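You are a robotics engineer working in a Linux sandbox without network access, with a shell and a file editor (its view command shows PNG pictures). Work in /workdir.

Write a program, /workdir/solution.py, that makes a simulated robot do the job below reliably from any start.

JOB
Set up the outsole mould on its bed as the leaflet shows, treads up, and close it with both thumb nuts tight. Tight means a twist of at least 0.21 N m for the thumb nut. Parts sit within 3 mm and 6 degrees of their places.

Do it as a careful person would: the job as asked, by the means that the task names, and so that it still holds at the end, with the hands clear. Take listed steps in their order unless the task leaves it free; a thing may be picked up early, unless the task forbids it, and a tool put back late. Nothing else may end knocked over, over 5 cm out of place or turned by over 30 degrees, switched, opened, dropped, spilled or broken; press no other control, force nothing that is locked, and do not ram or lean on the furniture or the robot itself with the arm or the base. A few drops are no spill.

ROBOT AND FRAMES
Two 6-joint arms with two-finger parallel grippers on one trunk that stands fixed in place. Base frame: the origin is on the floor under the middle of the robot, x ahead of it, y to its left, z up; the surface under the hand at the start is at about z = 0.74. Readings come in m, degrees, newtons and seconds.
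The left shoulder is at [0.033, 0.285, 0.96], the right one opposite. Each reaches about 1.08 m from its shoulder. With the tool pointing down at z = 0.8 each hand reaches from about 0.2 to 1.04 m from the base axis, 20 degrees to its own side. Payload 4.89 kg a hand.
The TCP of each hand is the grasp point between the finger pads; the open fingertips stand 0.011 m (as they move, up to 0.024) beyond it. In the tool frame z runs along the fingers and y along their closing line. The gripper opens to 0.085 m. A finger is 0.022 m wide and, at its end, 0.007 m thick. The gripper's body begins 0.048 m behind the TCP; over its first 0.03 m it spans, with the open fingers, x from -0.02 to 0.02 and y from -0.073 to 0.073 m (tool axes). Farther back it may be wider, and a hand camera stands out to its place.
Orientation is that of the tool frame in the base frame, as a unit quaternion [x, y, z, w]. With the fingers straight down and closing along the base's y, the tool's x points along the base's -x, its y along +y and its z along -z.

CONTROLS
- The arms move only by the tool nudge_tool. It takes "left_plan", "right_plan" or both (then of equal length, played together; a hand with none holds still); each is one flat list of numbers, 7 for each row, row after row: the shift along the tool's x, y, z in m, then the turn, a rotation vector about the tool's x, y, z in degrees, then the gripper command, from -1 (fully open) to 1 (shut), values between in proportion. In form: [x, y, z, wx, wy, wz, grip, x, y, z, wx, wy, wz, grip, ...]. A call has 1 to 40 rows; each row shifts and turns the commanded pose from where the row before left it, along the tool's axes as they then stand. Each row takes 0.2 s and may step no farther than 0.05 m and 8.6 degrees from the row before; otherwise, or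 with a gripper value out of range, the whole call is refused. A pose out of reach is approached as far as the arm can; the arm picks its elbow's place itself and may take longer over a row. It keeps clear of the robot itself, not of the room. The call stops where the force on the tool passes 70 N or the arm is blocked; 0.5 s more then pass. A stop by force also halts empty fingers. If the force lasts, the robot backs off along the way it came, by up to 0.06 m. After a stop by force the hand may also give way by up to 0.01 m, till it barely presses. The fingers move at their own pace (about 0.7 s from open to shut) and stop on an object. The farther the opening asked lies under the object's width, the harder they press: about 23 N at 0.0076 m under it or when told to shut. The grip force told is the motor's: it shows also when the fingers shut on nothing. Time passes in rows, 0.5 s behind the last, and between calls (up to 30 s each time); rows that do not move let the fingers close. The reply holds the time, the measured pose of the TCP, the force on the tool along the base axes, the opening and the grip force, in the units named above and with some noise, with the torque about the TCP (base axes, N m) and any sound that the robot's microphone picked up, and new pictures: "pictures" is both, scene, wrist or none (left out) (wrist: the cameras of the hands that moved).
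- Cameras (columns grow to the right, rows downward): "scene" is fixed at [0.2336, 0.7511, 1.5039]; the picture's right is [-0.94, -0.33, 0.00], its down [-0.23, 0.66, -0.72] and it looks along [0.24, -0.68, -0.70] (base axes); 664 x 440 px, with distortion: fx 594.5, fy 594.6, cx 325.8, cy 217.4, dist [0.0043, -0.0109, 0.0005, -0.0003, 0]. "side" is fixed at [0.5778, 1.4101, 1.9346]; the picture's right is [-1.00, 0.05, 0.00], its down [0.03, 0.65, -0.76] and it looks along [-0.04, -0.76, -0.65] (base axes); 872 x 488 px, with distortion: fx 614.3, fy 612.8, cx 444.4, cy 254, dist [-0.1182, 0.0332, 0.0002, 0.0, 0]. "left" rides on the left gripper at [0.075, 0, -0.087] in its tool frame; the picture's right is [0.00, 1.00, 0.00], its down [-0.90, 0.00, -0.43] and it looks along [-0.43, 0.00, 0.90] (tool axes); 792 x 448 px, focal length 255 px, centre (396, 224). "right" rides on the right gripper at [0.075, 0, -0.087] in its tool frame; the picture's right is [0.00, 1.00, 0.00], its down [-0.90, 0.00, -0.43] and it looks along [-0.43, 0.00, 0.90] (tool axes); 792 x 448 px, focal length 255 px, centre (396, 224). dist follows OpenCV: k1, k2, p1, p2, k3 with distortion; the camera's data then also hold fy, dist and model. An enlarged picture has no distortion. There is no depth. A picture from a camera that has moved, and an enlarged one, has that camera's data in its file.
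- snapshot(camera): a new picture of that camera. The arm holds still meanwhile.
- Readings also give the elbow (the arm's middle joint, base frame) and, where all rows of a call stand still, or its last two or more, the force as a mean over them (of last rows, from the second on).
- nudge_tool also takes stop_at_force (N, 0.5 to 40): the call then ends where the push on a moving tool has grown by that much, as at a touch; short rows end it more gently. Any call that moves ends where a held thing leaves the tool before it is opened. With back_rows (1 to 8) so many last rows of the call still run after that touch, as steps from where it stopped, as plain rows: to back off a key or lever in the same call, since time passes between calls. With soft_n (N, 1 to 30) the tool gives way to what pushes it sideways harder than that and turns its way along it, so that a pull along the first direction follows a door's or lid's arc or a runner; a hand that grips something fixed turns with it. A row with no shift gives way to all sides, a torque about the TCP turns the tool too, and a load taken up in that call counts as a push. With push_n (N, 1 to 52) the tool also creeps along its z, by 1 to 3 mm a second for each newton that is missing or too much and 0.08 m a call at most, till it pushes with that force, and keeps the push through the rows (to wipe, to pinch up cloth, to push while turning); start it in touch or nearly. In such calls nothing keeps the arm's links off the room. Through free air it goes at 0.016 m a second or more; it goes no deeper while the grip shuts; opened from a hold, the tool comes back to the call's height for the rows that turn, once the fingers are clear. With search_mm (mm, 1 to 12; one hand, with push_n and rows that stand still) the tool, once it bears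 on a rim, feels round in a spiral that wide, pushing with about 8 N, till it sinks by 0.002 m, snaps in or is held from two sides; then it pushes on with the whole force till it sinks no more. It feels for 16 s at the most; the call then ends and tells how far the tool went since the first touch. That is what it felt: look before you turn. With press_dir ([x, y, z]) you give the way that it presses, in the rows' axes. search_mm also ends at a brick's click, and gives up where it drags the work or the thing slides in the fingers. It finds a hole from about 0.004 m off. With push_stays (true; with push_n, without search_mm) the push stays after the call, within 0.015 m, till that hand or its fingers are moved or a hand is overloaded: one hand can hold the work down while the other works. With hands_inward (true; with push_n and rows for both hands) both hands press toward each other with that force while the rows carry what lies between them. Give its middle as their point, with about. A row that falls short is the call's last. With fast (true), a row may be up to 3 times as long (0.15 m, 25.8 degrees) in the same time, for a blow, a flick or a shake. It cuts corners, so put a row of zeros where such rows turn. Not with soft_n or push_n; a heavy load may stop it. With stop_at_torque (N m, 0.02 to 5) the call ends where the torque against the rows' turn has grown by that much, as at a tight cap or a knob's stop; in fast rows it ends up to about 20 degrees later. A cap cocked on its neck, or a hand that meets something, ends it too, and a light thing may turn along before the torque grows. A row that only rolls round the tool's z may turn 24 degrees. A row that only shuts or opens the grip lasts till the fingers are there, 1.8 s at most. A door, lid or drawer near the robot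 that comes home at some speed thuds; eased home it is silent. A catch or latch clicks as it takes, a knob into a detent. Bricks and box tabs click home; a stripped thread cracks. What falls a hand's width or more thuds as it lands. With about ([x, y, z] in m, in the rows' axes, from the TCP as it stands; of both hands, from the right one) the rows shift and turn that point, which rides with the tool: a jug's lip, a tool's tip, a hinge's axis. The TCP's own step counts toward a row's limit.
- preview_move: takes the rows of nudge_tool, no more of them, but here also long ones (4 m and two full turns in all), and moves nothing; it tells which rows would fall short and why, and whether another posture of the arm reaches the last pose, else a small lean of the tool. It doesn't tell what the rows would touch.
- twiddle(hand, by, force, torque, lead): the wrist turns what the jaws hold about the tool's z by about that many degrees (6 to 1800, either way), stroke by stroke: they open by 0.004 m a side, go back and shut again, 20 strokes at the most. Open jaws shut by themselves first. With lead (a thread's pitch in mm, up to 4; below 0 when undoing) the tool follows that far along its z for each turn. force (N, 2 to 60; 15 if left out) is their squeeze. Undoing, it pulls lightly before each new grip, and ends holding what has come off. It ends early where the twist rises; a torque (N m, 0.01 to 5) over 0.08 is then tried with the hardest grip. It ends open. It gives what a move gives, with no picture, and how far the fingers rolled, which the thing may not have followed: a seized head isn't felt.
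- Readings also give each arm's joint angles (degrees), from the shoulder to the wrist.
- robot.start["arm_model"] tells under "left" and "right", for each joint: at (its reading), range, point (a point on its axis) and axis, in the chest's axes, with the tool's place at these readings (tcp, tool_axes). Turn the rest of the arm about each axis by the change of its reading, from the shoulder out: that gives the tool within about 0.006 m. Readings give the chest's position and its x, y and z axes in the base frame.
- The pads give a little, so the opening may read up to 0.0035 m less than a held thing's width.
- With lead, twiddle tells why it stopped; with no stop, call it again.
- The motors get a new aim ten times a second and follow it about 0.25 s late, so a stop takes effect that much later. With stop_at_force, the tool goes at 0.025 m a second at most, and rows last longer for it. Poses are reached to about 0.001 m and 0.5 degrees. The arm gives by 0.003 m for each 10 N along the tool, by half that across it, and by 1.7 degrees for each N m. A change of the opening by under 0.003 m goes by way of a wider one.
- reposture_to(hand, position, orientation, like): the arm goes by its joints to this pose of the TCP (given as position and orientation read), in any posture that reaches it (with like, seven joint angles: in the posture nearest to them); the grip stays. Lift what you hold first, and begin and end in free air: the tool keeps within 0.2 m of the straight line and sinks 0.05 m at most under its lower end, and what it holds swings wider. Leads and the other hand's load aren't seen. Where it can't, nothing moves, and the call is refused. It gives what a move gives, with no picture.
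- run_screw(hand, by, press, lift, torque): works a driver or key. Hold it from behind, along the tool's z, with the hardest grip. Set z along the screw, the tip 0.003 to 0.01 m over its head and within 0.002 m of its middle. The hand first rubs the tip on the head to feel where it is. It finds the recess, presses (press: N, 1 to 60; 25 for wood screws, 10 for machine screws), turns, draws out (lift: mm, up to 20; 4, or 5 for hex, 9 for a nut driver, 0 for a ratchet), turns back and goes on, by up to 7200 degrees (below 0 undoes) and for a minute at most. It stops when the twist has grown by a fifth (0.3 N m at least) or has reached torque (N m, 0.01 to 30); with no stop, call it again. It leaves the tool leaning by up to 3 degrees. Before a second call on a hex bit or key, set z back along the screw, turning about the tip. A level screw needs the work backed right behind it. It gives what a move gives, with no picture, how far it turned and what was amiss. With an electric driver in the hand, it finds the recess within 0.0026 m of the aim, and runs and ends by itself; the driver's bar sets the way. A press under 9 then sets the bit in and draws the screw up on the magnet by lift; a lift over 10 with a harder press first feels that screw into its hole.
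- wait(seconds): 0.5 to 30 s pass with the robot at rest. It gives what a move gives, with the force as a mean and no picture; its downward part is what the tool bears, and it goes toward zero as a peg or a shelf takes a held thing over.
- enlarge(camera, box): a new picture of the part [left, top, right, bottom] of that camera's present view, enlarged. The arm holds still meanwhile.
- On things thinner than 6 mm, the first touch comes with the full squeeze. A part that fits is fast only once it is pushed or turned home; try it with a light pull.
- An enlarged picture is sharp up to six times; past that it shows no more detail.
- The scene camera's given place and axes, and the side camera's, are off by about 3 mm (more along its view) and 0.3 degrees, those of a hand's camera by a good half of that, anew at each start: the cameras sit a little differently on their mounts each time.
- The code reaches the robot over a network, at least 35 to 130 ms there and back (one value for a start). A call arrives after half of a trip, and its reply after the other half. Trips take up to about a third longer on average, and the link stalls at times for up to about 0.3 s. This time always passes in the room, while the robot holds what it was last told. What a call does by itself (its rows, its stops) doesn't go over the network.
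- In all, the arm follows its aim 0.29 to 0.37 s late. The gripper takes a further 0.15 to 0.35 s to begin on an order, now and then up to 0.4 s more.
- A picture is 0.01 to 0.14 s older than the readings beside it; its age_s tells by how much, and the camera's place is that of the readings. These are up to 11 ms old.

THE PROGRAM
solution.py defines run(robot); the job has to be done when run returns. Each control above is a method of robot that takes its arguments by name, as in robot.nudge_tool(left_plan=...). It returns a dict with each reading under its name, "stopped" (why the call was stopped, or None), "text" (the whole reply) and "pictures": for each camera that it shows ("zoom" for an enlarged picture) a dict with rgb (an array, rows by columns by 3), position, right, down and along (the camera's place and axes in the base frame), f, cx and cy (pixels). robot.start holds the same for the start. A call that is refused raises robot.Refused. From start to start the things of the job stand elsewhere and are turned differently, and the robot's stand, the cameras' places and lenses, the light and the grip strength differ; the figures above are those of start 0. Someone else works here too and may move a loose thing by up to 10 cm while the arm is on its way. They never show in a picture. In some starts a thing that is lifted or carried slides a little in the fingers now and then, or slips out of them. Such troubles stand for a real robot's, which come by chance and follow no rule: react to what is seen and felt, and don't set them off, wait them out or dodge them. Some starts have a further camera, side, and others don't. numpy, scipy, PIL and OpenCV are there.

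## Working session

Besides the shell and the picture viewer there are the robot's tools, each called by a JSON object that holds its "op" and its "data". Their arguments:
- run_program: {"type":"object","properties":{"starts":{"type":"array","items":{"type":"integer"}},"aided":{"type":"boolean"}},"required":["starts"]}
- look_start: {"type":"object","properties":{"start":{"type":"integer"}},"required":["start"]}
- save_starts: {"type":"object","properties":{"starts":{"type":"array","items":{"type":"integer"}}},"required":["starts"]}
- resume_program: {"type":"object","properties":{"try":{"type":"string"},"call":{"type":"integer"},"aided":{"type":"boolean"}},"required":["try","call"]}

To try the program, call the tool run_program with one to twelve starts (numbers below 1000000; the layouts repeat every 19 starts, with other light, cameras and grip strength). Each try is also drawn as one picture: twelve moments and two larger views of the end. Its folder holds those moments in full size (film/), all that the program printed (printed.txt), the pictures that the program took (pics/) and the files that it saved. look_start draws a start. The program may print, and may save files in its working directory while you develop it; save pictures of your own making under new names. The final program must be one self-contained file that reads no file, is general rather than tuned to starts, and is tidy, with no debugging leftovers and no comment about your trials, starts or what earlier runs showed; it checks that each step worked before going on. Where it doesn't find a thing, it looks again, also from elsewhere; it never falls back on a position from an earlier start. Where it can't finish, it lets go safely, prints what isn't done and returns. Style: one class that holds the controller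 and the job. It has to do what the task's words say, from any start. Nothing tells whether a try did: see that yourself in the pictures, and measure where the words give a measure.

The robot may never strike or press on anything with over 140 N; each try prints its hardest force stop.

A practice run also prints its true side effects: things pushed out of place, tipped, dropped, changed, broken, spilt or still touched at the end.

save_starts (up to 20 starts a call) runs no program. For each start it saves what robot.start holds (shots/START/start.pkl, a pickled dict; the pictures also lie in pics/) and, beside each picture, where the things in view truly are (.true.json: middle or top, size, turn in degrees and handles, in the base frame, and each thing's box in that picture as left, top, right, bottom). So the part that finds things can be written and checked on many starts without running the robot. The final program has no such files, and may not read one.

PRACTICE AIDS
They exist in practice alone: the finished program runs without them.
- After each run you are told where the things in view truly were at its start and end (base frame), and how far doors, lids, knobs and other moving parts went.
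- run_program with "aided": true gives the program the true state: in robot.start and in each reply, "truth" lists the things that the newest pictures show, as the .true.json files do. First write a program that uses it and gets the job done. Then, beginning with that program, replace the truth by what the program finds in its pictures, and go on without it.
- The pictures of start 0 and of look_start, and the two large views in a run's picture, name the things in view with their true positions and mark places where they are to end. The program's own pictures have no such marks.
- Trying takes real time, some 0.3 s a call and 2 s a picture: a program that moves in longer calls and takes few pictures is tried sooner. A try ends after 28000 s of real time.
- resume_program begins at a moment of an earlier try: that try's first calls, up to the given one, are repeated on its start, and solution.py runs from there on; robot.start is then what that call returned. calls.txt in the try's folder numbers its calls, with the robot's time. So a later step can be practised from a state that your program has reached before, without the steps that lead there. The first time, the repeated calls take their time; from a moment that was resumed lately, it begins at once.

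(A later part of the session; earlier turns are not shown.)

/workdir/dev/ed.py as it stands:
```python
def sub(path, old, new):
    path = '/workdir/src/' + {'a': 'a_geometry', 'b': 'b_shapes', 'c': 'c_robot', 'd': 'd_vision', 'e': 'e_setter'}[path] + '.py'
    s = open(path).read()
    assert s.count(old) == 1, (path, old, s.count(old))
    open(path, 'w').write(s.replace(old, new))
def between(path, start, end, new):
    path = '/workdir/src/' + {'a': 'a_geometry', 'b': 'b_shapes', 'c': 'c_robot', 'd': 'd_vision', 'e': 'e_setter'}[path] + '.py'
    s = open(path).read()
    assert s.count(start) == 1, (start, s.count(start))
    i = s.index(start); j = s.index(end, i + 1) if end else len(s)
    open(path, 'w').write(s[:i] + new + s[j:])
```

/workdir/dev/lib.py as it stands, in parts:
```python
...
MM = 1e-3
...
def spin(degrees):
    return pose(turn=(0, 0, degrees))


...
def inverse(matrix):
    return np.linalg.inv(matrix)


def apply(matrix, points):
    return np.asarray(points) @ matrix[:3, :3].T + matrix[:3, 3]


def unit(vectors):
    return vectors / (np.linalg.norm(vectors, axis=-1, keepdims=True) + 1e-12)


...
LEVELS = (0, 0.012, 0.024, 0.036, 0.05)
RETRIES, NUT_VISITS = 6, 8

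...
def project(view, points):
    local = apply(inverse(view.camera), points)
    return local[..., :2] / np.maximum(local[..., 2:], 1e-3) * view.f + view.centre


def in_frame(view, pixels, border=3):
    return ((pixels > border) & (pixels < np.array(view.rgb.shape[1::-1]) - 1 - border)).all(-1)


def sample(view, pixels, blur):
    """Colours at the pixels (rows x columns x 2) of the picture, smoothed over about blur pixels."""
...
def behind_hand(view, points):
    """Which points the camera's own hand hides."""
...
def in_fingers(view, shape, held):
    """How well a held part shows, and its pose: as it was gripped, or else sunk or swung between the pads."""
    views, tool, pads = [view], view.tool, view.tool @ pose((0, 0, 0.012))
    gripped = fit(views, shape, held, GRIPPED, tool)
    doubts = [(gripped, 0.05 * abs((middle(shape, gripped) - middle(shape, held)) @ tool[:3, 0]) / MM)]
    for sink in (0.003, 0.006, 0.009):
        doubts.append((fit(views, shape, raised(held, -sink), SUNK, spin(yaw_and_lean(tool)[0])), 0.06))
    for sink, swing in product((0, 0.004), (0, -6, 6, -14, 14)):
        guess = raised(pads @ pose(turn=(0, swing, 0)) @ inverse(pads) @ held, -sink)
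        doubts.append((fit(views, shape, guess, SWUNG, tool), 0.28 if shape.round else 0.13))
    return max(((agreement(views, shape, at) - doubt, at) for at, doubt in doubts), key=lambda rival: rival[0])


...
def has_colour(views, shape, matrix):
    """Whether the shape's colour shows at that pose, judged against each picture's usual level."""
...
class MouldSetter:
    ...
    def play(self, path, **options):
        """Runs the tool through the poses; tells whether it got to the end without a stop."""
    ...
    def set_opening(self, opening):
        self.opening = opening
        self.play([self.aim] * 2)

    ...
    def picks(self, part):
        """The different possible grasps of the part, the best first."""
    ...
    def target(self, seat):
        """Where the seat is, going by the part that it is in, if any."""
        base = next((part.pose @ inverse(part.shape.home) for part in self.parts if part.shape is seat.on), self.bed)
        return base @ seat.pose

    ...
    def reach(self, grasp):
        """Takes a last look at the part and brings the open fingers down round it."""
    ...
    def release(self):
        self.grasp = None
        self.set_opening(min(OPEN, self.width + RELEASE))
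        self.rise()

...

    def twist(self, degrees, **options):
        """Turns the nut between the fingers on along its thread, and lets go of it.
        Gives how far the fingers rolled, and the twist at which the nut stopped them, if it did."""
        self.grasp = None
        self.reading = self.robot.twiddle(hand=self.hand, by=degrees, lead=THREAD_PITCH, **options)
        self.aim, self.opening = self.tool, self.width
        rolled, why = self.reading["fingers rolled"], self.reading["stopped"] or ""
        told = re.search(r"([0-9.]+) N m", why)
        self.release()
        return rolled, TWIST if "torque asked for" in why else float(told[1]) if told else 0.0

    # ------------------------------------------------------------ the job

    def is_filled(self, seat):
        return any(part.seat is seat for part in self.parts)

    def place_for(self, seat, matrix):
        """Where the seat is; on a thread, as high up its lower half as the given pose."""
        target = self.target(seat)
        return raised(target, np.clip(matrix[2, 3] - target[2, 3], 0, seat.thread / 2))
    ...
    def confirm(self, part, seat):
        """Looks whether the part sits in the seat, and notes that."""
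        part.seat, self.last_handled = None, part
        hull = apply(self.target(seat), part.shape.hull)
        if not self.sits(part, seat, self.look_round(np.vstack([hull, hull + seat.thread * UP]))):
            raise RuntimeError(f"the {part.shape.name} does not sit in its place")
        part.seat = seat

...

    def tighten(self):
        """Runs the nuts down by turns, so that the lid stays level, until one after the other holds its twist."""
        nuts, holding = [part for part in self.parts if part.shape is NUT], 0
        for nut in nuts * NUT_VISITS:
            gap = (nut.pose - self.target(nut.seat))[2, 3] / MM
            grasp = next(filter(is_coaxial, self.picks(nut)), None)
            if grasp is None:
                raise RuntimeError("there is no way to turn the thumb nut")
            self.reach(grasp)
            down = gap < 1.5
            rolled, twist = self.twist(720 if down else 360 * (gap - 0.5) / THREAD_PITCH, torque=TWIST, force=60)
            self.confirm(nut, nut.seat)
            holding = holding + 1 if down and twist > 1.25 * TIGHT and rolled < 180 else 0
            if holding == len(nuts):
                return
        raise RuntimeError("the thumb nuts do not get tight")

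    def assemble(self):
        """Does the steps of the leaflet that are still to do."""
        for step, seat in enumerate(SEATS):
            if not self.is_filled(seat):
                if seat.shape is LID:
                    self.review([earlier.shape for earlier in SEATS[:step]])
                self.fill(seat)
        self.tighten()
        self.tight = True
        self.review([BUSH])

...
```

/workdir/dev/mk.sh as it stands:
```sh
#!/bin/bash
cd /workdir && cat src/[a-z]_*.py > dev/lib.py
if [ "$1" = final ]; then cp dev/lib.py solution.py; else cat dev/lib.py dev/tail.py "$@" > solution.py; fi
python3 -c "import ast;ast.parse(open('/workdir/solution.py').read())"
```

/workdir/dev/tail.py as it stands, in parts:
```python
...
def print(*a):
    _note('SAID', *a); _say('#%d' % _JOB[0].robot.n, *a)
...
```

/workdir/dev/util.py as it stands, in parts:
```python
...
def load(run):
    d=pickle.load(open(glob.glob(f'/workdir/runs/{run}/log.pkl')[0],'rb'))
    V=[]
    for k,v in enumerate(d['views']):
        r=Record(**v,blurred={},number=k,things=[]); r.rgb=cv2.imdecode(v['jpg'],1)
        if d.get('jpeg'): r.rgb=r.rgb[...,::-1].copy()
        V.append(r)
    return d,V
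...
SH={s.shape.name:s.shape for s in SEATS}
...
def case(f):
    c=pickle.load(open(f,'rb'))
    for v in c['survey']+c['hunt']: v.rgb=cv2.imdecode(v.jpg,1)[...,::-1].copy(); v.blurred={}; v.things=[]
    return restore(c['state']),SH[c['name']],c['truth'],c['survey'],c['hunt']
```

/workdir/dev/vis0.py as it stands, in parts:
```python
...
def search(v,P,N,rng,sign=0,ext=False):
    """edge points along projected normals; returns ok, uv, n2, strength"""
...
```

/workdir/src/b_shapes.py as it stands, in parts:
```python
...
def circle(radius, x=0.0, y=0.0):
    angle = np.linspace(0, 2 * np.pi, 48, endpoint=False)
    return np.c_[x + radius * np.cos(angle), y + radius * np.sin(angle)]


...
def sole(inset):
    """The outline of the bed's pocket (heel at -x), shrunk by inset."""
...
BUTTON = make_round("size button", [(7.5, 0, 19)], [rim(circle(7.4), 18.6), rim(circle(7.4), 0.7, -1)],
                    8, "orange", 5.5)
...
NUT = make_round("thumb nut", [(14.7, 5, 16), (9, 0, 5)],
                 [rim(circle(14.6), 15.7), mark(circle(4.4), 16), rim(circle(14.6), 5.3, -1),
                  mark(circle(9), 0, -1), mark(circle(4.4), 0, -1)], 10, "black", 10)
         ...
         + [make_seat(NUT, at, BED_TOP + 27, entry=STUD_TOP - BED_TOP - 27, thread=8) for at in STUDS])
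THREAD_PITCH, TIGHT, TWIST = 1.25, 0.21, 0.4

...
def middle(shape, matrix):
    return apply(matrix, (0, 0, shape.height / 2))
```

```bash
cd /workdir/dev; cat > /tmp/l.py <<'E'
from util import *
for f in sorted(glob.glob('/tmp/cases*/*.pkl')):
    c=pickle.load(open(f,'rb'))
    print(f[5:-4],c['name'],[(np.round(np.array(t['centre'])*1e3).astype(int).tolist(),t['tilt']) for t in c['truth']])
E
PYTHONPATH=.:$PYTHONPATH python3 /tmp/l.py | cut -c1-150
```

```text
cases/014_start101_0299 thumb nut [([635, -334, 748], 0)]
cases/014_start103_0089 heel insert [([431, -338, 748], 0)]
cases/014_start107_0140 size button [([524, -359, 748], 90)]
cases/014_start107_0257 guide pin [([812, -388, 746], 90)]
cases/016_start103_0200 guide pin [([562, -247, 763], 0)]
cases/016_start103_0287 guide pin [([461, -246, 763], 0)]
cases/016_start103_0398 lid [([807, 359, 757], 0)]
cases/016_start103_0514 thumb nut [([457, -206, 754], 90)]
cases/016_start108_0095 toe insert [([554, -536, 748], 180)]
cases/016_start109_0077 heel insert [([633, -45, 771], 7)]
cases/016_start109_0163 arch insert [([569, -466, 748], 180)]
cases/016_start109_0210 arch insert [([569, -466, 748], 180)]
cases/016_start109_0257 arch insert [([569, -466, 748], 180)]
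cases/016_start109_0304 arch insert [([569, -466, 748], 180)]
cases/016_start109_0351 arch insert [([569, -466, 748], 180)]
cases/016_start109_0398 arch insert [([569, -466, 748], 180)]
cases/016_start110_0138 size button [([745, -50, 750], 0)]
cases/016_start110_0195 size button [([680, -44, 750], 0)]
cases/016_start111_0076 heel insert [([667, -369, 755], 162)]
cases/016_start111_0161 heel insert [([667, -369, 755], 162)]
cases/016_start111_0220 heel insert [([667, -369, 755], 162)]
cases/016_start111_0279 heel insert [([667, -369, 755], 162)]
cases/016_start111_0332 heel insert [([667, -369, 755], 162)]
cases/016_start111_0391 heel insert [([667, -369, 755], 162)]
cases/016_start112_0080 heel insert [([500, -308, 748], 0)]
cases/016_start112_0176 arch insert [([291, -273, 748], 0)]
cases/016_start112_0242 arch insert [([289, -250, 748], 0)]
cases/016_start112_0317 size button [([571, -47, 780], 64)]
cases/016_start113_0074 heel insert [([760, -521, 748], 0)]
cases/016_start113_0138 heel insert [([617, 1, 770], 7)]
cases/016_start113_0327 guide pin [([588, -132, 771], 90)]
cases/016_start113_0451 yellow side ring [([586, -42, 809], 2)]
cases/016_start113_0548 sprue bush [([617, -2, 801], 0)]
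cases/016_start113_0621 thumb nut [([667, 62, 779], 90)]
cases/016_start114_0095 toe insert [([500, -184, 748], 0)]
cases/016_start114_0182 arch insert [([566, 0, 770], 6)]
cases/016_start114_0255 size button [([745, 5, 750], 0)]
cases/016_start114_0456 sprue bush [([549, 30, 801], 0)]
cases13/013_start10_0244 guide pin [([573, 78, 776], 0)]
cases13/013_start10_0427 thumb nut [([611, -107, 812], 3)]
cases13/013_start10_0501 thumb nut [([624, -117, 813], 4)]
cases13/013_start10_0683 thumb nut [([614, -103, 811], 3)]
cases13/013_start10_0761 thumb nut [([618, -104, 812], 3)]
cases13/013_start13_0270 guide pin [([523, -78, 776], 0)]
cases13/013_start15_0251 guide pin [([538, 86, 771], 90)]
cases13/013_start15_0338 guide pin [([541, 87, 771], 90), ([746, -338, 763], 0)]
cases13/013_start15_0431 guide pin [([534, 85, 778], 47), ([740, -337, 763], 0)]
cases13/013_start15_0520 guide pin [([534, 85, 779], 46), ([745, -338, 746], 90)]
cases13/013_start15_0596 guide pin [([534, 85, 779], 46), ([745, -338, 746], 90)]
cases13/013_start15_0671 guide pin [([534, 85, 779], 46), ([745, -338, 746], 90)]
cases13/013_start17_0205 guide pin [([470, -72, 746], 90)]
cases13/013_start17_0252 guide pin [([470, -72, 746], 90)]
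cases13/013_start17_0299 guide pin [([470, -72, 746], 90)]
cases13/013_start17_0346 guide pin [([470, -72, 746], 90)]
cases13/013_start17_0474 sprue bush [([679, -117, 749], 180)]
cases13/013_start17_0529 sprue bush [([680, -117, 749], 180)]
cases13/013_start17_0629 thumb nut [([454, -212, 748], 180)]
cases13/013_start17_0748 thumb nut [([569, -172, 813], 178)]
cases13/013_start17_0819 thumb nut [([574, -168, 813], 177)]
cases13/013_start17_0882 thumb nut [([574, -168, 813], 177)]
cases13/013_start17_0960 thumb nut [([616, -240, 764], 180)]
cases13/013_start17_1007 thumb nut [([616, -240, 764], 180)]
cases13/013_start1_0670 thumb nut [([779, -253, 754], 90)]
cases13/013_start1_0743 thumb nut [([779, -253, 754], 90)]
cases13/013_start1_0810 thumb nut [([779, -253, 754], 90)]
cases13/013_start1_0883 thumb nut [([779, -253, 754], 90)]
cases13/013_start1_0957 thumb nut [([779, -253, 754], 90)]
cases13/013_start1_1030 thumb nut [([779, -253, 754], 90)]
cases13/013_start2_0420 thumb nut [([620, -117, 812], 3)]
cases13/013_start2_0487 thumb nut [([631, -130, 776], 36)]
cases13/013_start2_0562 thumb nut [([631, -130, 776], 36)]
cases13/013_start2_0622 thumb nut [([631, -130, 776], 36)]
cases13/013_start2_0682 thumb nut [([631, -130, 776], 36)]
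cases13/013_start7_0380 thumb nut [([771, -117, 812], 3)]
cases13/013_start7_0447 thumb nut [([755, -133, 773], 0)]
cases13/013_start7_0520 thumb nut [([755, -133, 773], 0)]
cases13/013_start7_0594 thumb nut [([755, -133, 773], 0)]
cases13/013_start7_0660 thumb nut [([755, -133, 773], 0)]
cases13/013_start7_0733 thumb nut [([755, -133, 773], 0)]
```

```bash
cd /workdir; cp -r src src_v4; cd dev; cat > /tmp/e1.py <<'E'
from ed import *
between('e','    def tighten(self):','    def assemble(self):','''    def turn_nut(self, nut):
        """Runs a nut down to just over the lid or, from there, turns it home. Tells whether it has stood the twist."""
        gap = (nut.pose - self.target(nut.seat))[2, 3] / MM
        grasp = next(filter(is_coaxial, self.picks(nut)), None)
        if grasp is None:
            raise RuntimeError("there is no way to turn the thumb nut")
        self.reach(grasp)
        down = gap < 1.5
        firm = down and self.stands_twist()
        degrees = 90 if firm else 720 if down else 360 * (gap - 0.5) / THREAD_PITCH
        twist = self.twist(degrees, torque=TWIST, force=60)
        self.confirm(nut, nut.seat)
        return firm or (down and twist >= PROOF_TWIST)

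    def tighten(self):
        """Turns the nuts by turns, so that the lid stays level, until each is tight."""
        slack = [part for part in self.parts if part.shape is NUT]
        for _ in range(NUT_VISITS):
            slack = [nut for nut in slack if not self.turn_nut(nut)]
        if slack:
            raise RuntimeError("the thumb nuts do not get tight")

''')
between('e','    def twist(self, degrees','    # ------------------------------------------------------------ the job','''    def twist(self, degrees, **options):
        """Turns the nut between the fingers on along its thread, and lets go of it.
        Gives the twist at which the nut stopped the fingers, or 0."""
        self.grasp = None
        self.reading = self.robot.twiddle(hand=self.hand, by=float(degrees), lead=THREAD_PITCH, **options)
        self.aim, self.opening = self.tool, self.width
        why = self.reading["stopped"] or ""
        told = re.search(r"([0-9.]+) N m", why)
        self.release()
        return TWIST if "torque asked for" in why else float(told[1]) if told else 0.0

    def stands_twist(self):
        """Shuts the fingers on the nut and rolls them a little; tells whether the nut stopped them."""
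        self.set_opening(0)
        self.play([self.aim @ spin(angle) for angle in range(2, 42, 2)], stop_at_torque=PROOF_TWIST)
        return "torque grew" in (self.reading["stopped"] or "")

''')
sub('b','THREAD_PITCH, TIGHT, TWIST = 1.25, 0.21, 0.4','''THREAD_PITCH = 1.25

# A nut is tight at 0.21 N m. It is turned with up to TWIST, and has to stand PROOF_TWIST, well clear of the noise.
TWIST, PROOF_TWIST = 0.4, 0.3''')
sub('c','RETRIES, NUT_VISITS = 6, 8','RETRIES, NUT_VISITS = 6, 5')
sub('d','for sink in (0.003, 0.006, 0.009):','for sink in np.arange(0.003, max(0.01, 2 * shape.grips[0].bite), 0.003):')
E
PYTHONPATH=.:$PYTHONPATH python3 /tmp/e1.py; grep -h "twidd" ../runs/01[346]_*/log.txt | sed 's/.*T=\[[^]]*\]//' | sed 's/[0-9.]\+/N/g' | sort | uniq -c;  grep -h "twidd.*N m" ../runs/01[346]_*/log.txt | cut -c1-330 | head; cat t31.py
```

```text
    296  
      9  it turns too hard, or the strokes slip, at about N N m
     11  the grip shut on nothing
      1  the jaws are shut, and hold nothing
    130  the twist at the wrist rose to the torque asked for
        #628 t=1510 twidd r 0 {'by': 1800, 'lead': 1.25} -> <[770.  118.1 821.2] [165.5   0.4   0.2]> w=43.3 g=0 F=[-0.04, 0.05, -0.09] T=[-0.02, -0.01, 0.0] it turns too hard, or the strokes slip, at about 0.69 N m
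        #399 t=1048 twidd r 0 {'by': 1800, 'lead': 1.25} -> <[620.2 117.8 823.4] [127.    0.1  -0.6]> w=42.7 g=0 F=[0.0, -0.26, -0.08] T=[0.0, 0.0, -0.03] it turns too hard, or the strokes slip, at about 0.68 N m
        #410 t=1041 twidd r 0 {'by': 1800, 'lead': 1.25} -> <[569.6 118.4 822.6] [-7.  -0.8  1.3]> w=44.1 g=0 F=[-0.16, 0.28, -0.25] T=[-0.03, 0.02, -0.01] it turns too hard, or the strokes slip, at about 0.20 N m
        #443 t=1276 twidd r 0 {'by': 1800, 'lead': 1.25} -> <[ 569.4 -117.7  824.7] [10.3 -0.2 -1.2]> w=44.2 g=0 F=[-0.13, 0.06, -0.16] T=[-0.01, 0.03, 0.0] it turns too hard, or the strokes slip, at about 0.35 N m
        #689 t=1770 twidd r 0 {'by': 1800, 'lead': 1.25} -> <[570.3  68.1 823. ] [123.2   0.5  -0.8]> w=43.2 g=0 F=[-0.01, -0.09, -0.1] T=[0.0, -0.03, -0.01] it turns too hard, or the strokes slip, at about 0.63 N m
        #337 t=934 twidd r 0 {'by': 1800, 'lead': 1.25} -> <[620.4 118.1 821.1] [138.2   0.6  -0.4]> w=42.6 g=0 F=[-0.03, 0.06, 0.05] T=[-0.01, 0.01, -0.01] it turns too hard, or the strokes slip, at about 0.63 N m
        #286 t=765 twidd r 0 {'by': 1800, 'lead': 1.25} -> <[769.9 118.1 823. ] [-29.8  -0.4   1.3]> w=44.2 g=0 F=[-0.02, 0.2, -0.19] T=[-0.02, 0.0, -0.03] it turns too hard, or the strokes slip, at about 0.19 N m
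        #319 t=1002 twidd r 0 {'by': 1800, 'lead': 1.25} -> <[ 770.  -117.9  823.8] [14.3 -0.4  0.4]> w=44.1 g=0 F=[-0.05, 0.05, -0.07] T=[-0.02, -0.02, -0.01] it turns too hard, or the strokes slip, at about 0.52 N m
        #354 t=927 twidd r 0 {'by': 1800, 'lead': 1.25} -> <[769.8 117.9 820.5] [19.   0.2 -0.8]> w=43.8 g=0 F=[0.03, 0.17, 0.1] T=[-0.01, 0.01, 0.0] it turns too hard, or the strokes slip, at about 0.45 N m
from util import *
ims=[]
def stats(v,m,z):
    face=apply(m,[(x*MM,y*MM,z) for r in (0.7,1.4,2.1,2.8,3.5,4.2,5) for x,y in circle(r)])
    facing=unit(v.camera[:3,3]-face.mean(0))@m[:3,2]*(1 if z else -1)
    if facing<0.15 or not in_frame(v,project(v,face)).all(): return
    s=sample(v,project(v,face)[None],0.8)[0,:,0]; p=np.percentile(s,(3,10,50,80))
    res=np.linalg.norm(v.camera[:3,3]-face.mean(0))/v.f*1e3
    g=np.array([[(x,y,z/MM) for x in np.linspace(-8,8,80)] for y in np.linspace(-8,8,80)])*MM
    im=sample(v,project(v,apply(m,g)),0.8)[...,::-1].astype(np.uint8); im=cv2.resize(im,(130,130))
    im=cv2.copyMakeBorder(im,0,30,0,0,0)
    cv2.putText(im,'f%.2f r%.2f %s'%(facing,res,'T' if z else 'B'),(2,142),0,0.38,(255,255,255)); cv2.putText(im,'%.2f %.2f %.2f'%(p[0]/p[3],p[1]/p[3],p[0]/p[2]),(2,156),0,0.38,(255,255,255))
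    ims.append(im)
for run,call in (('014_start107',140),('016_start112',317),('016_start110',138),('016_start114',255)):
    d=pickle.load(open(f'/workdir/runs/{run}/log.pkl','rb'))
    s=[s for s in d['states'] if s['call']>call][0]; m=[p for n,p,i in s['parts'] if n=='size button'][0]
    j,sh,tr,sv,hv=case('/tmp/cases/%s_%04d.pkl'%(run,call))
    for v in hv+sv[::2]:
        for z in (0,BUTTON.height): stats(v,m,z)
while len(ims)%12: ims.append(ims[0]*0)
cv2.imwrite('/tmp/a.png',np.vstack([np.hstack(ims[i:i+12]) for i in range(0,len(ims),12)]))
```

```bash
cd /workdir/dev; ./mk.sh; cat > t32.py <<'E'
from util import *
import sys
def stats(v,m,z):
    face=apply(m,[(x*MM,y*MM,z) for r in (1,2,3,4,5) for x,y in circle(r)])
    facing=unit(v.camera[:3,3]-face.mean(0))@m[:3,2]*(1 if z else -1)
    if facing<0.15 or not in_frame(v,project(v,face)).all(): return
    if behind_hand(v,face).any(): return
    s=sample(v,project(v,face)[None],0.8)[0,:,0]; p=np.percentile(s,(10,80))
    res=np.linalg.norm(v.camera[:3,3]-face.mean(0))/v.f*1e3
    return facing,res,p[0]/p[1]
R=[]
for run in sorted(glob.glob('/workdir/runs/01[346]_*')):
    run=run.split('/')[-1]
    try: d=pickle.load(open(f'/workdir/runs/{run}/log.pkl','rb'))
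    except Exception: continue
    out=[]
    for v in d['views']:
        if v['f']<700 or not ({'reach','check_hold','confirm'}&set(v['by'][:4])): continue
        b=[p for n,p in v['parts'] if n=='size button']
        if not b: continue
        r=Record(**v,blurred={},things=[])
        cen=project(r,middle(BUTTON,b[0])[None])[0]
        if np.linalg.norm(cen-(396,224))>110: continue
        r.rgb=cv2.imdecode(v['jpg'],1)[...,::-1].copy()
        if not has_colour([r],BUTTON,b[0]): continue
        for z in (BUTTON.height,0):
            s=stats(r,b[0],z)
            if s: out.append('%s%s f%.1f r%.2f %.2f'%('T' if z else 'B',[x for x in v['by'] if x in('reach','check_hold','confirm')][0][:2],*s))
    print(run,' | '.join(out[:9]))
E
PYTHONPATH=.:$PYTHONPATH python3 t32.py
```

```text
013_start1 Tre f0.8 r0.12 0.36 | Tch f0.6 r0.11 0.29 | Tre f0.9 r0.12 0.38 | Tch f0.8 r0.10 0.19 | Tre f0.9 r0.12 0.40 | Tch f0.8 r0.11 0.18 | Tre f0.9 r0.12 0.39 | Tch f0.8 r0.10 0.19 | Tch f0.8 r0.11 0.18
013_start10 Tre f0.9 r0.13 0.35 | Tre f0.9 r0.13 0.35 | Tch f0.8 r0.10 0.15 | Tch f0.8 r0.10 0.16
013_start13 Tre f0.9 r0.13 0.34 | Tch f0.8 r0.11 0.17 | Tch f0.8 r0.11 0.16
013_start15 Tre f0.9 r0.13 0.41 | Tch f0.8 r0.10 0.17 | Tch f0.8 r0.10 0.18
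013_start17 Tre f0.9 r0.12 0.38 | Tch f0.8 r0.10 0.17 | Tch f0.8 r0.10 0.18
013_start2 Tre f0.9 r0.12 0.35 | Tch f0.8 r0.10 0.15 | Tch f0.8 r0.10 0.15 | Tch f0.8 r0.10 0.15
013_start4 Tre f0.9 r0.13 0.37 | Tch f0.8 r0.10 0.21 | Tch f0.8 r0.10 0.20
013_start7 Tre f0.8 r0.12 0.34 | Tch f0.6 r0.11 0.25 | Tch f0.6 r0.11 0.29 | Tre f0.9 r0.12 0.32 | Tch f0.8 r0.10 0.12 | Tch f0.8 r0.10 0.16
014_start100 Tre f0.9 r0.13 0.29 | Tch f0.8 r0.10 0.26 | Tch f0.8 r0.10 0.15 | Tco f0.9 r0.13 0.31 | Tco f0.9 r0.13 0.28
014_start101 Tre f0.9 r0.12 0.41 | Tch f0.8 r0.10 0.15 | Tch f0.8 r0.10 0.17 | Tco f0.9 r0.13 0.37 | Tco f0.9 r0.13 0.27
014_start102 Tre f0.8 r0.12 0.37 | Tch f0.6 r0.11 0.28 | Tch f0.6 r0.11 0.30 | Tre f0.9 r0.12 0.36 | Tch f0.8 r0.10 0.14 | Tch f0.8 r0.10 0.19 | Tco f0.9 r0.13 0.33 | Tco f0.9 r0.13 0.38
014_start103 
014_start104 Tre f0.9 r0.12 0.33 | Tch f0.8 r0.10 0.13 | Tch f0.8 r0.10 0.15 | Tco f0.9 r0.13 0.34 | Tco f0.9 r0.13 0.25
014_start105 Tre f0.9 r0.13 0.36 | Tch f0.8 r0.10 0.19 | Tco f0.9 r0.12 0.41 | Tco f0.9 r0.13 0.27
014_start106 Tre f0.9 r0.12 0.36 | Tch f0.8 r0.10 0.17 | Tco f0.9 r0.13 0.34 | Tco f0.9 r0.13 0.26
014_start107 Tre f0.9 r0.13 0.32 | Tch f0.8 r0.10 0.17 | Tre f0.8 r0.11 0.32 | Tch f1.0 r0.09 0.26 | Tch f1.0 r0.09 0.31 | Tre f0.9 r0.13 0.33 | Tch f0.8 r0.10 0.14 | Tch f0.8 r0.10 0.17 | Tco f0.9 r0.13 0.36
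016_start103 Tre f0.9 r0.13 0.36 | Tch f0.8 r0.10 0.17 | Tch f0.8 r0.10 0.16 | Tco f0.9 r0.13 0.39 | Tco f0.9 r0.13 0.28
016_start108 
016_start109 
016_start110 Tre f0.9 r0.12 0.39 | Tre f0.9 r0.13 0.42 | Tre f0.9 r0.12 0.38 | Tch f0.8 r0.10 0.19 | Tch f0.8 r0.10 0.15 | Tco f0.9 r0.13 0.37 | Tco f0.9 r0.13 0.26
016_start111 
016_start112 Tre f0.9 r0.12 0.36 | Tch f0.8 r0.10 0.14
016_start113 Tre f0.9 r0.13 0.39 | Tch f0.8 r0.10 0.19 | Tch f0.8 r0.10 0.18 | Tco f0.9 r0.13 0.33 | Tco f0.9 r0.13 0.33
016_start114 Tre f0.9 r0.12 0.36 | Tch f0.8 r0.10 0.14 | Tre f0.9 r0.12 0.36 | Tch f0.8 r0.10 0.19 | Tch f0.8 r0.10 0.16 | Tco f0.9 r0.13 0.30 | Tco f0.9 r0.13 0.35
```

```bash
cd /workdir/dev; cat > /tmp/l.py <<'E'
from util import *
ims=[]
for f in ('016_start108_0095','016_start109_0163','016_start111_0076'):
    j,sh,tr,sv,hv=case('/tmp/cases/%s.pkl'%f)
    c=np.array(tr[0]['centre']); print(f,tr[0],len(sv),len(hv))
    vs=[v for v in hv+sv if in_frame(v,project(v,c[None]),40).all()]
    print([(v.number,int(v.f)) for v in vs])
    vs=sorted(vs,key=lambda v:np.linalg.norm(v.camera[:3,3]-c)/v.f)
    for v in vs[:2]+vs[-2:-1]:
        p=project(v,c[None])[0]; r=0.06*v.f/np.linalg.norm(v.camera[:3,3]-c)
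        M=np.array([[200/r,0,200-p[0]*200/r],[0,200/r,170-p[1]*200/r]])
        ims.append(cv2.warpAffine(v.rgb[...,::-1],M,(400,340),flags=cv2.INTER_CUBIC))
cv2.imwrite('/tmp/a.png',np.vstack([np.hstack(ims[i:i+3]) for i in (0,3,6)]))
E
PYTHONPATH=.:$PYTHONPATH python3 /tmp/l.py | cut -c1-400
```

```text
016_start108_0095 {'name': 'toe tread insert', 'centre': [0.554, -0.536, 0.748], 'size': [0.055, 0.068, 0.016], 'yaw': -114.0, 'tilt': 180, 'foot_top_z': [0.74, 0.756]} 16 6
[(54, 420), (55, 514), (56, 716), (43, 535), (44, 531)]
016_start109_0163 {'name': 'arch tread insert', 'centre': [0.569, -0.466, 0.748], 'size': [0.055, 0.067, 0.016], 'yaw': -35.0, 'tilt': 180, 'foot_top_z': [0.74, 0.756]} 16 6
[(82, 415), (83, 472), (84, 413), (85, 723), (86, 865), (87, 980), (71, 526)]
016_start111_0076 {'name': 'heel tread insert', 'centre': [0.667, -0.369, 0.755], 'size': [0.052, 0.057, 0.016], 'yaw': 36.0, 'tilt': 162, 'foot_top_z': [0.735, 0.775]} 16 24
[(62, 521), (66, 726), (67, 838), (68, 711), (33, 538), (34, 535), (37, 532), (38, 535)]
```

View /tmp/a.png

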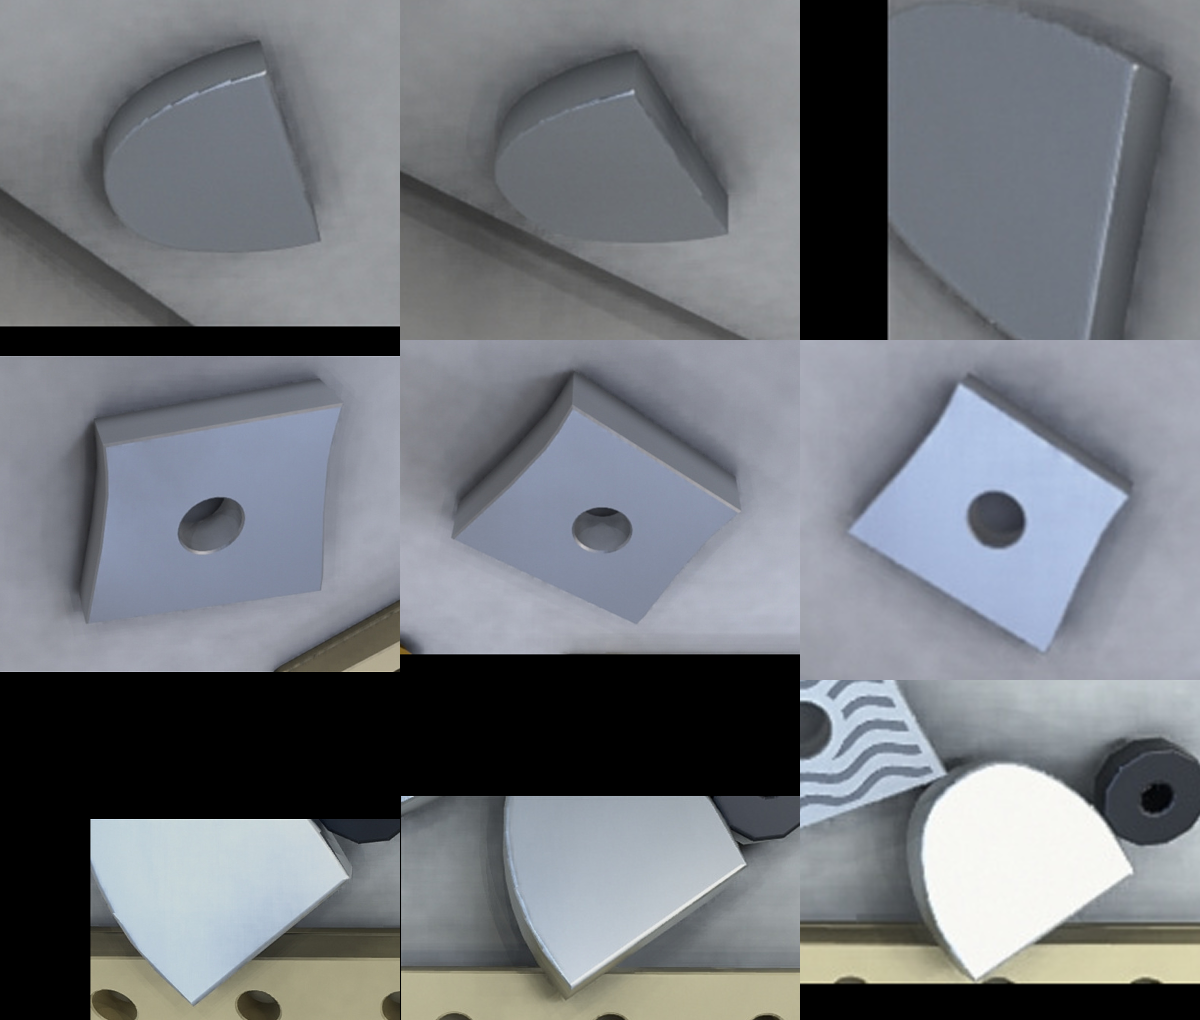

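```bash
cd /workdir/dev; cat > /tmp/l.py <<'E'
from util import *
o=sole(1.6)
for name,x0,x1 in (('heel',-81.6,-29.2),('arch',-28.3,26.8),('toe',27.5,82.4)):
    p=o[(o[:,0]>=x0)&(o[:,0]<=x1)]
    print(name,'centroid',np.array([cv2.moments(p.astype(np.float32))[k] for k in('m10','m01')])/cv2.moments(p.astype(np.float32))['m00'])
    if name=='arch':
        for s in (1,-1):
            q=p[p[:,1]*s>0]; a,b=q[np.argmin(q[:,0])],q[np.argmax(q[:,0])]; print(a,b,np.degrees(np.arctan2(*(b-a)[::-1])))
    else:
        for d in range(72,97,3):
            c=spin(d)[:2,0]; t=p@c; a,b=p[np.argmax(t)],p[np.argmin(t)]
            print(d,a,b,'w %.1f'%(t.max()-t.min()),'off %.1f'%(np.degrees(np.arctan2(*(a-b)[::-1]))-d))
E
PYTHONPATH=.:$PYTHONPATH python3 /tmp/l.py; grep -v "joints allow" ../runs/014_start104/log.txt | grep -A8 "pick .*insert" | cut -c1-200 | head -40
cat > t33.py <<'E'
from util import *
def contrast(v,shape,m):
    eye=apply(inverse(m),v.camera[:3,3]); top=eye[2]>shape.height/2
    facing=abs(unit(eye-(0,0,shape.height*top))[2])
    radii=(1,2,3,4) if shape is BUTTON else (13,16,19)
    face=np.array([(x*MM,y*MM,shape.height*top) for r in radii for x,y in circle(r)])
    px=project(v,apply(m,np.array([face-(1.25*MM,0,0),face+(1.25*MM,0,0)])))
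    if facing<0.15 or not in_frame(v,px).all(): return
    a,b=np.log(sample(v,px,0.8).mean(2)+5)
    return '%s f%.1f r%.2f %.3f'%('T' if top else 'B',facing,np.linalg.norm(eye)/v.f*1e3,np.percentile(np.abs(a-b),75)),np.percentile(np.abs(a-b),75)
if __name__=='__main__':
  for run in sorted(glob.glob('/workdir/runs/01[46]_*')):
    run=run.split('/')[-1]
    d=pickle.load(open(f'/workdir/runs/{run}/log.pkl','rb'))
    s=[s for s in d['states'] if s['step']=='fill'][0]
    out={}
    for v in d['views']:
        if 'survey' in v['by'] and v['call']<=s['call']:
            r=Record(**v,blurred={},things=[]); r.rgb=cv2.imdecode(v['jpg'],1)[...,::-1].copy()
            for n,p,i in s['parts']:
                if 'insert' in n or 'button' in n:
                    c=contrast(r,SH[n],p)
                    if c: out.setdefault(n[:4],[]).append(c[1])
        elif 'reach' in v['by'][:4]:
            r=Record(**v,blurred={},things=[]); r.rgb=cv2.imdecode(v['jpg'],1)[...,::-1].copy()
            for n,p in v['parts']:
                if ('insert' in n or 'button' in n) and np.linalg.norm(project(r,middle(SH[n],p)[None])[0]-(396,224))<60:
                    c=contrast(r,SH[n],p)
                    if c: out.setdefault(n[:4]+'C',[]).append(c[1])
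    print(run[4:],' '.join('%s %.2f-%.2f'%(k,min(v),max(v)) for k,v in sorted(out.items())))
  for run,call in (('014_start107',140),('016_start112',317)):
    d=pickle.load(open(f'/workdir/runs/{run}/log.pkl','rb'))
    s=[s for s in d['states'] if s['call']>call][0]; m=[p for n,p,i in s['parts'] if n=='size button'][0]
    j,sh,tr,sv,hv=case('/tmp/cases/%s_%04d.pkl'%(run,call))
    print(run,[c[0] for c in (contrast(v,sh,m) for v in hv+sv) if c])
E
PYTHONPATH=.:$PYTHONPATH python3 t33.py
```

```text
heel centroid [-52.33   0.04]
72 [-29.61  27.71] [-59.88 -25.14] w 59.6 off -11.8
75 [-29.61  27.71] [-57.08 -25.98] w 59.0 off -12.1
78 [-29.61  27.71] [-53.76 -26.78] w 58.3 off -11.9
81 [-29.61  27.71] [-50.88 -27.31] w 57.7 off -12.1
84 [-29.61  27.71] [-47.51 -27.76] w 57.0 off -11.9
87 [-36.54  28.2 ] [-44.1  -28.03] w 56.5 off -4.6
90 [-40.47  28.31] [-40.68 -28.11] w 56.4 off -0.2
93 [-44.38  28.21] [-35.76 -27.97] w 56.6 off 5.7
96 [-47.29  27.98] [-29.31 -27.54] w 57.1 off 11.9
arch centroid [0.39 0.14]
[-28.11  27.59] [26.71 33.6 ] 6.258394433680928
[-27.81 -27.43] [ 26.46 -32.76] -5.613113908581257
toe centroid [51.63  2.16]
72 [61.15 31.03] [ 27.91 -32.8 ] w 71.0 off -9.5
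75 [58.35 31.85] [ 27.91 -32.8 ] w 70.3 off -10.2
78 [54.54 32.77] [ 27.91 -32.8 ] w 69.7 off -10.1
81 [50.69 33.48] [ 27.91 -32.8 ] w 69.0 off -10.0
84 [46.8  33.99] [ 27.91 -32.8 ] w 68.4 off -9.8
87 [42.9  34.29] [ 27.91 -32.8 ] w 67.8 off -9.6
90 [38.98 34.4 ] [ 28.89 -32.8 ] w 67.2 off -8.5
93 [34.07 34.27] [ 31.82 -32.73] w 66.8 off -4.9
96 [29.16 33.88] [ 35.71 -32.42] w 66.6 off -0.4
      pick {part=heel insert<[ 471.8 -144.7  740. ] [ -0.   0. -55.]> hand=left width=0.0520 hold=<[ 0.   0.1 28.7] [90.  0.  0.]> cost=3.2046}
       reach {part=heel insert<[ 471.8 -144.7  740. ] [ -0.   0. -55.]> hand=left width=0.0520 hold=<[ 0.   0.1 28.7] [90.  0.  0.]> cost=3.2046}
        #67 t=142 nudge l 22  -> <[ 469.3 -143.8  841.9] [34.6 -0.1  0.3]> w=68.0 g=0 F=[-0.18, 0.08, -0.02] T=[0.02, -0.01, 0.0] 
        #68 view31
        #69 t=147 nudge l 19 {'stop_at_force': 4} -> <[ 473.4 -145.5  768.7] [35.  -0.1 -0.1]> w=68.0 g=0 F=[-0.32, 0.17, 0.12] T=[-0.01, 0.02, 0.01] 
       SEEN heel insert 0.94 <[ 471.7 -144.9  740. ] [ -0.   0. -55.]>
       #70 t=149 nudge l 2  -> <[ 473.3 -145.5  768.8] [35.  -0.1 -0.1]> w=51.9 g=27 F=[-0.14, 0.09, 0.11] T=[0.02, 0.01, -0.01] 
       #71 t=152 nudge l 11  -> <[ 473.1 -144.9  852.4] [35.  -0.1 -0.1]> w=51.9 g=28 F=[-0.21, -0.17, -1.11] T=[0.02, 0.01, -0.01] 
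       check_hold
--
      pick {part=toe insert<[ 465.8 -304.5  740. ] [   0.     0.  -118.8]> hand=right width=0.0547 hold=<[ 3.   0.  28.1] [90.  0. -0.]> cost=3.3752}
       reach {part=toe insert<[ 465.8 -304.5  740. ] [   0.     0.  -118.8]> hand=right width=0.0547 hold=<[ 3.   0.  28.1] [90.  0. -0.]> cost=3.3752}
        #84 t=177 nudge l 19  -> <[ 329.8  390.9 1002.3] [-0.   0.2 -0.2]> w=85.1 g=0 F=[-0.56, 0.1, -0.17] T=[0.01, 0.02, 0.05] 
        #85 t=179 nudge r 10  -> <[ 468.3 -307.2  838.9] [-28.9   0.2   0.2]> w=71.4 g=0 F=[0.15, 0.22, -0.34] T=[0.0, 0.03, -0.03] 
        #86 view36
        #87 t=184 nudge r 19 {'stop_at_force': 4} -> <[ 467.9 -305.7  767.8] [-28.9   0.1   0.1]> w=71.4 g=0 F=[0.13, -0.23, 0.18] T=[0.01, -0.02, -0.02] 
       SEEN toe insert 0.82 <[ 466.2 -304.6  740. ] [   0.     0.  -118.7]>
       #88 t=186 nudge r 2  -> <[ 467.8 -305.7  767.9] [-28.8   0.1   0.1]> w=54.9 g=28 F=[-0.08, 0.14, 0.09] T=[0.02, -0.06, -0.01] 
       #89 t=189 nudge r 11  -> <[ 467.9 -306.1  852.9] [-28.8   0.1   0.1]> w=54.9 g=28 F=[-0.21, -0.12, -1.11] T=[-0.05, 0.01, -0.03] 
--
      pick {part=arch insert<[ 632.3 -249.6  740. ] [ -0.   -0.  -62.3]> hand=right width=0.0565 hold=<[15.3 -0.  27.7] [180.  -0.   0.]> cost=3.4037}
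       reach {part=arch insert<[ 632.3 -249.6  740. ] [ -0.   -0.  -62.3]> hand=right width=0.0565 hold=<[15.3 -0.  27.7] [180.  -0.   0.]> cost=3.4037}
        #102 t=214 nudge r 19  -> <[ 625.5 -235.6  839.2] [117.8  -0.1  -0.2]> w=72.3 g=0 F=[0.18, 0.33, 0.02] T=[0.02, -0.02, -0.02] 
        #103 view41
        #104 t=219 nudge r 19 {'stop_at_force': 4} -> <[ 625.  -235.6  767.6] [117.8  -0.1  -0.2]> w=72.3 g=0 F=[0.15, -0.06, 0.05] T=[0.01, -0.03, -0.02] 
       SEEN arch insert 1.00 <[ 631.9 -249.6  740. ] [  0.    0.  -62.3]>
       #105 t=221 nudge r 2  -> <[ 624.9 -235.5  767.8] [117.7   0.2  -0.1]> w=56.5 g=27 F=[-0.18, 0.07, 0.13] T=[0.01, -0.01, -0.02] 
       #106 t=224 nudge r 11  -> <[ 625.  -236.5  851.2] [117.7   0.3  -0.2]> w=56.5 g=28 F=[0.03, 0.08, -1.28] T=[-0.02, -0.01, 0.01] 
       check_hold
start100 arch 0.47-0.47 archC 0.40-0.54 heel 0.38-0.51 heelC 0.56-0.56 size 0.26-0.27 sizeC 0.69-0.69 toe  0.50-0.50 toe C 0.47-0.47
start101 arch 0.31-0.41 archC 0.56-0.56 heel 0.39-0.44 heelC 0.41-0.42 size 0.12-0.30 sizeC 0.51-0.51 toe  0.35-0.39 toe C 0.41-0.41
start102 arch 0.36-0.40 archC 0.43-0.43 heel 0.36-0.38 heelC 0.47-0.47 size 0.18-0.26 sizeC 0.50-0.59 toe  0.41-0.41 toe C 0.61-0.61
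start103 arch 0.35-0.44 heel 0.42-0.43 heelC 0.38-0.40 size 0.24-0.24 toe  0.40-0.40
start104 arch 0.41-0.49 archC 0.62-0.62 heel 0.47-0.47 heelC 0.44-0.44 size 0.30-0.30 sizeC 0.68-0.68 toe  0.46-0.46 toe C 0.50-0.50
start105 arch 0.41-0.48 archC 0.57-0.57 heel 0.36-0.50 heelC 0.44-0.44 size 0.24-0.24 sizeC 0.58-0.58 toe  0.42-0.42 toe C 0.52-0.65
start106 arch 0.45-0.45 archC 0.39-0.48 heel 0.46-0.48 heelC 0.48-0.48 size 0.21-0.42 sizeC 0.59-0.59 toe  0.48-0.48 toe C 0.47-0.47
start107 arch 0.40-0.40 archC 0.45-0.45 heel 0.44-0.44 heelC 0.40-0.41 size 0.31-0.31 sizeC 0.55-0.64 toe  0.38-0.44 toe C 0.41-0.41
start103 arch 0.34-0.44 archC 0.42-0.42 heel 0.42-0.43 heelC 0.38-0.40 size 0.23-0.24 sizeC 0.51-0.51 toe  0.40-0.40 toe C 0.48-0.60
start108 arch 0.45-0.45 heel 0.38-0.45 heelC 0.42-0.42 size 0.23-0.23 toe  0.40-0.41 toe C 0.53-0.53
start109 arch 0.43-0.43 archC 0.49-0.49 heel 0.37-0.53 heelC 0.47-0.58 size 0.14-0.29 toe  0.43-0.46 toe C 0.41-0.41
start110 arch 0.41-0.42 archC 0.49-0.52 heel 0.49-0.51 heelC 0.49-0.49 size 0.14-0.27 sizeC 0.46-0.54 toe  0.50-0.51 toe C 0.58-0.58
start111 arch 0.40-0.41 heel 0.44-0.48 heelC 0.44-0.44 size 0.19-0.32 toe  0.42-0.47
start112 arch 0.42-0.48 archC 0.49-0.60 heel 0.46-0.46 heelC 0.52-0.52 size 0.17-0.32 sizeC 0.54-0.54 toe  0.43-0.49 toe C 0.46-0.46
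start113 arch 0.36-0.40 archC 0.35-0.51 heel 0.37-0.44 heelC 0.41-0.42 size 0.14-0.18 sizeC 0.14-0.44 toe  0.42-0.42 toe C 0.42-0.52
start114 arch 0.42-0.46 archC 0.50-0.52 heel 0.44-0.48 heelC 0.57-0.57 size 0.17-0.37 sizeC 0.55-0.56 toe  0.48-0.48 toe C 0.45-0.61
014_start107 ['T f0.3 r0.76 0.145', 'T f0.6 r0.55 0.326', 'T f0.2 r0.56 0.083', 'T f0.3 r0.17 0.296', 'T f0.5 r0.14 0.499', 'B f0.2 r0.21 0.061', 'T f0.5 r0.80 0.166', 'T f0.3 r0.66 0.124']
016_start112 ['B f0.5 r0.44 0.135', 'B f0.5 r0.16 0.213', 'B f0.7 r0.57 0.165', 'B f0.3 r0.63 0.066']
```

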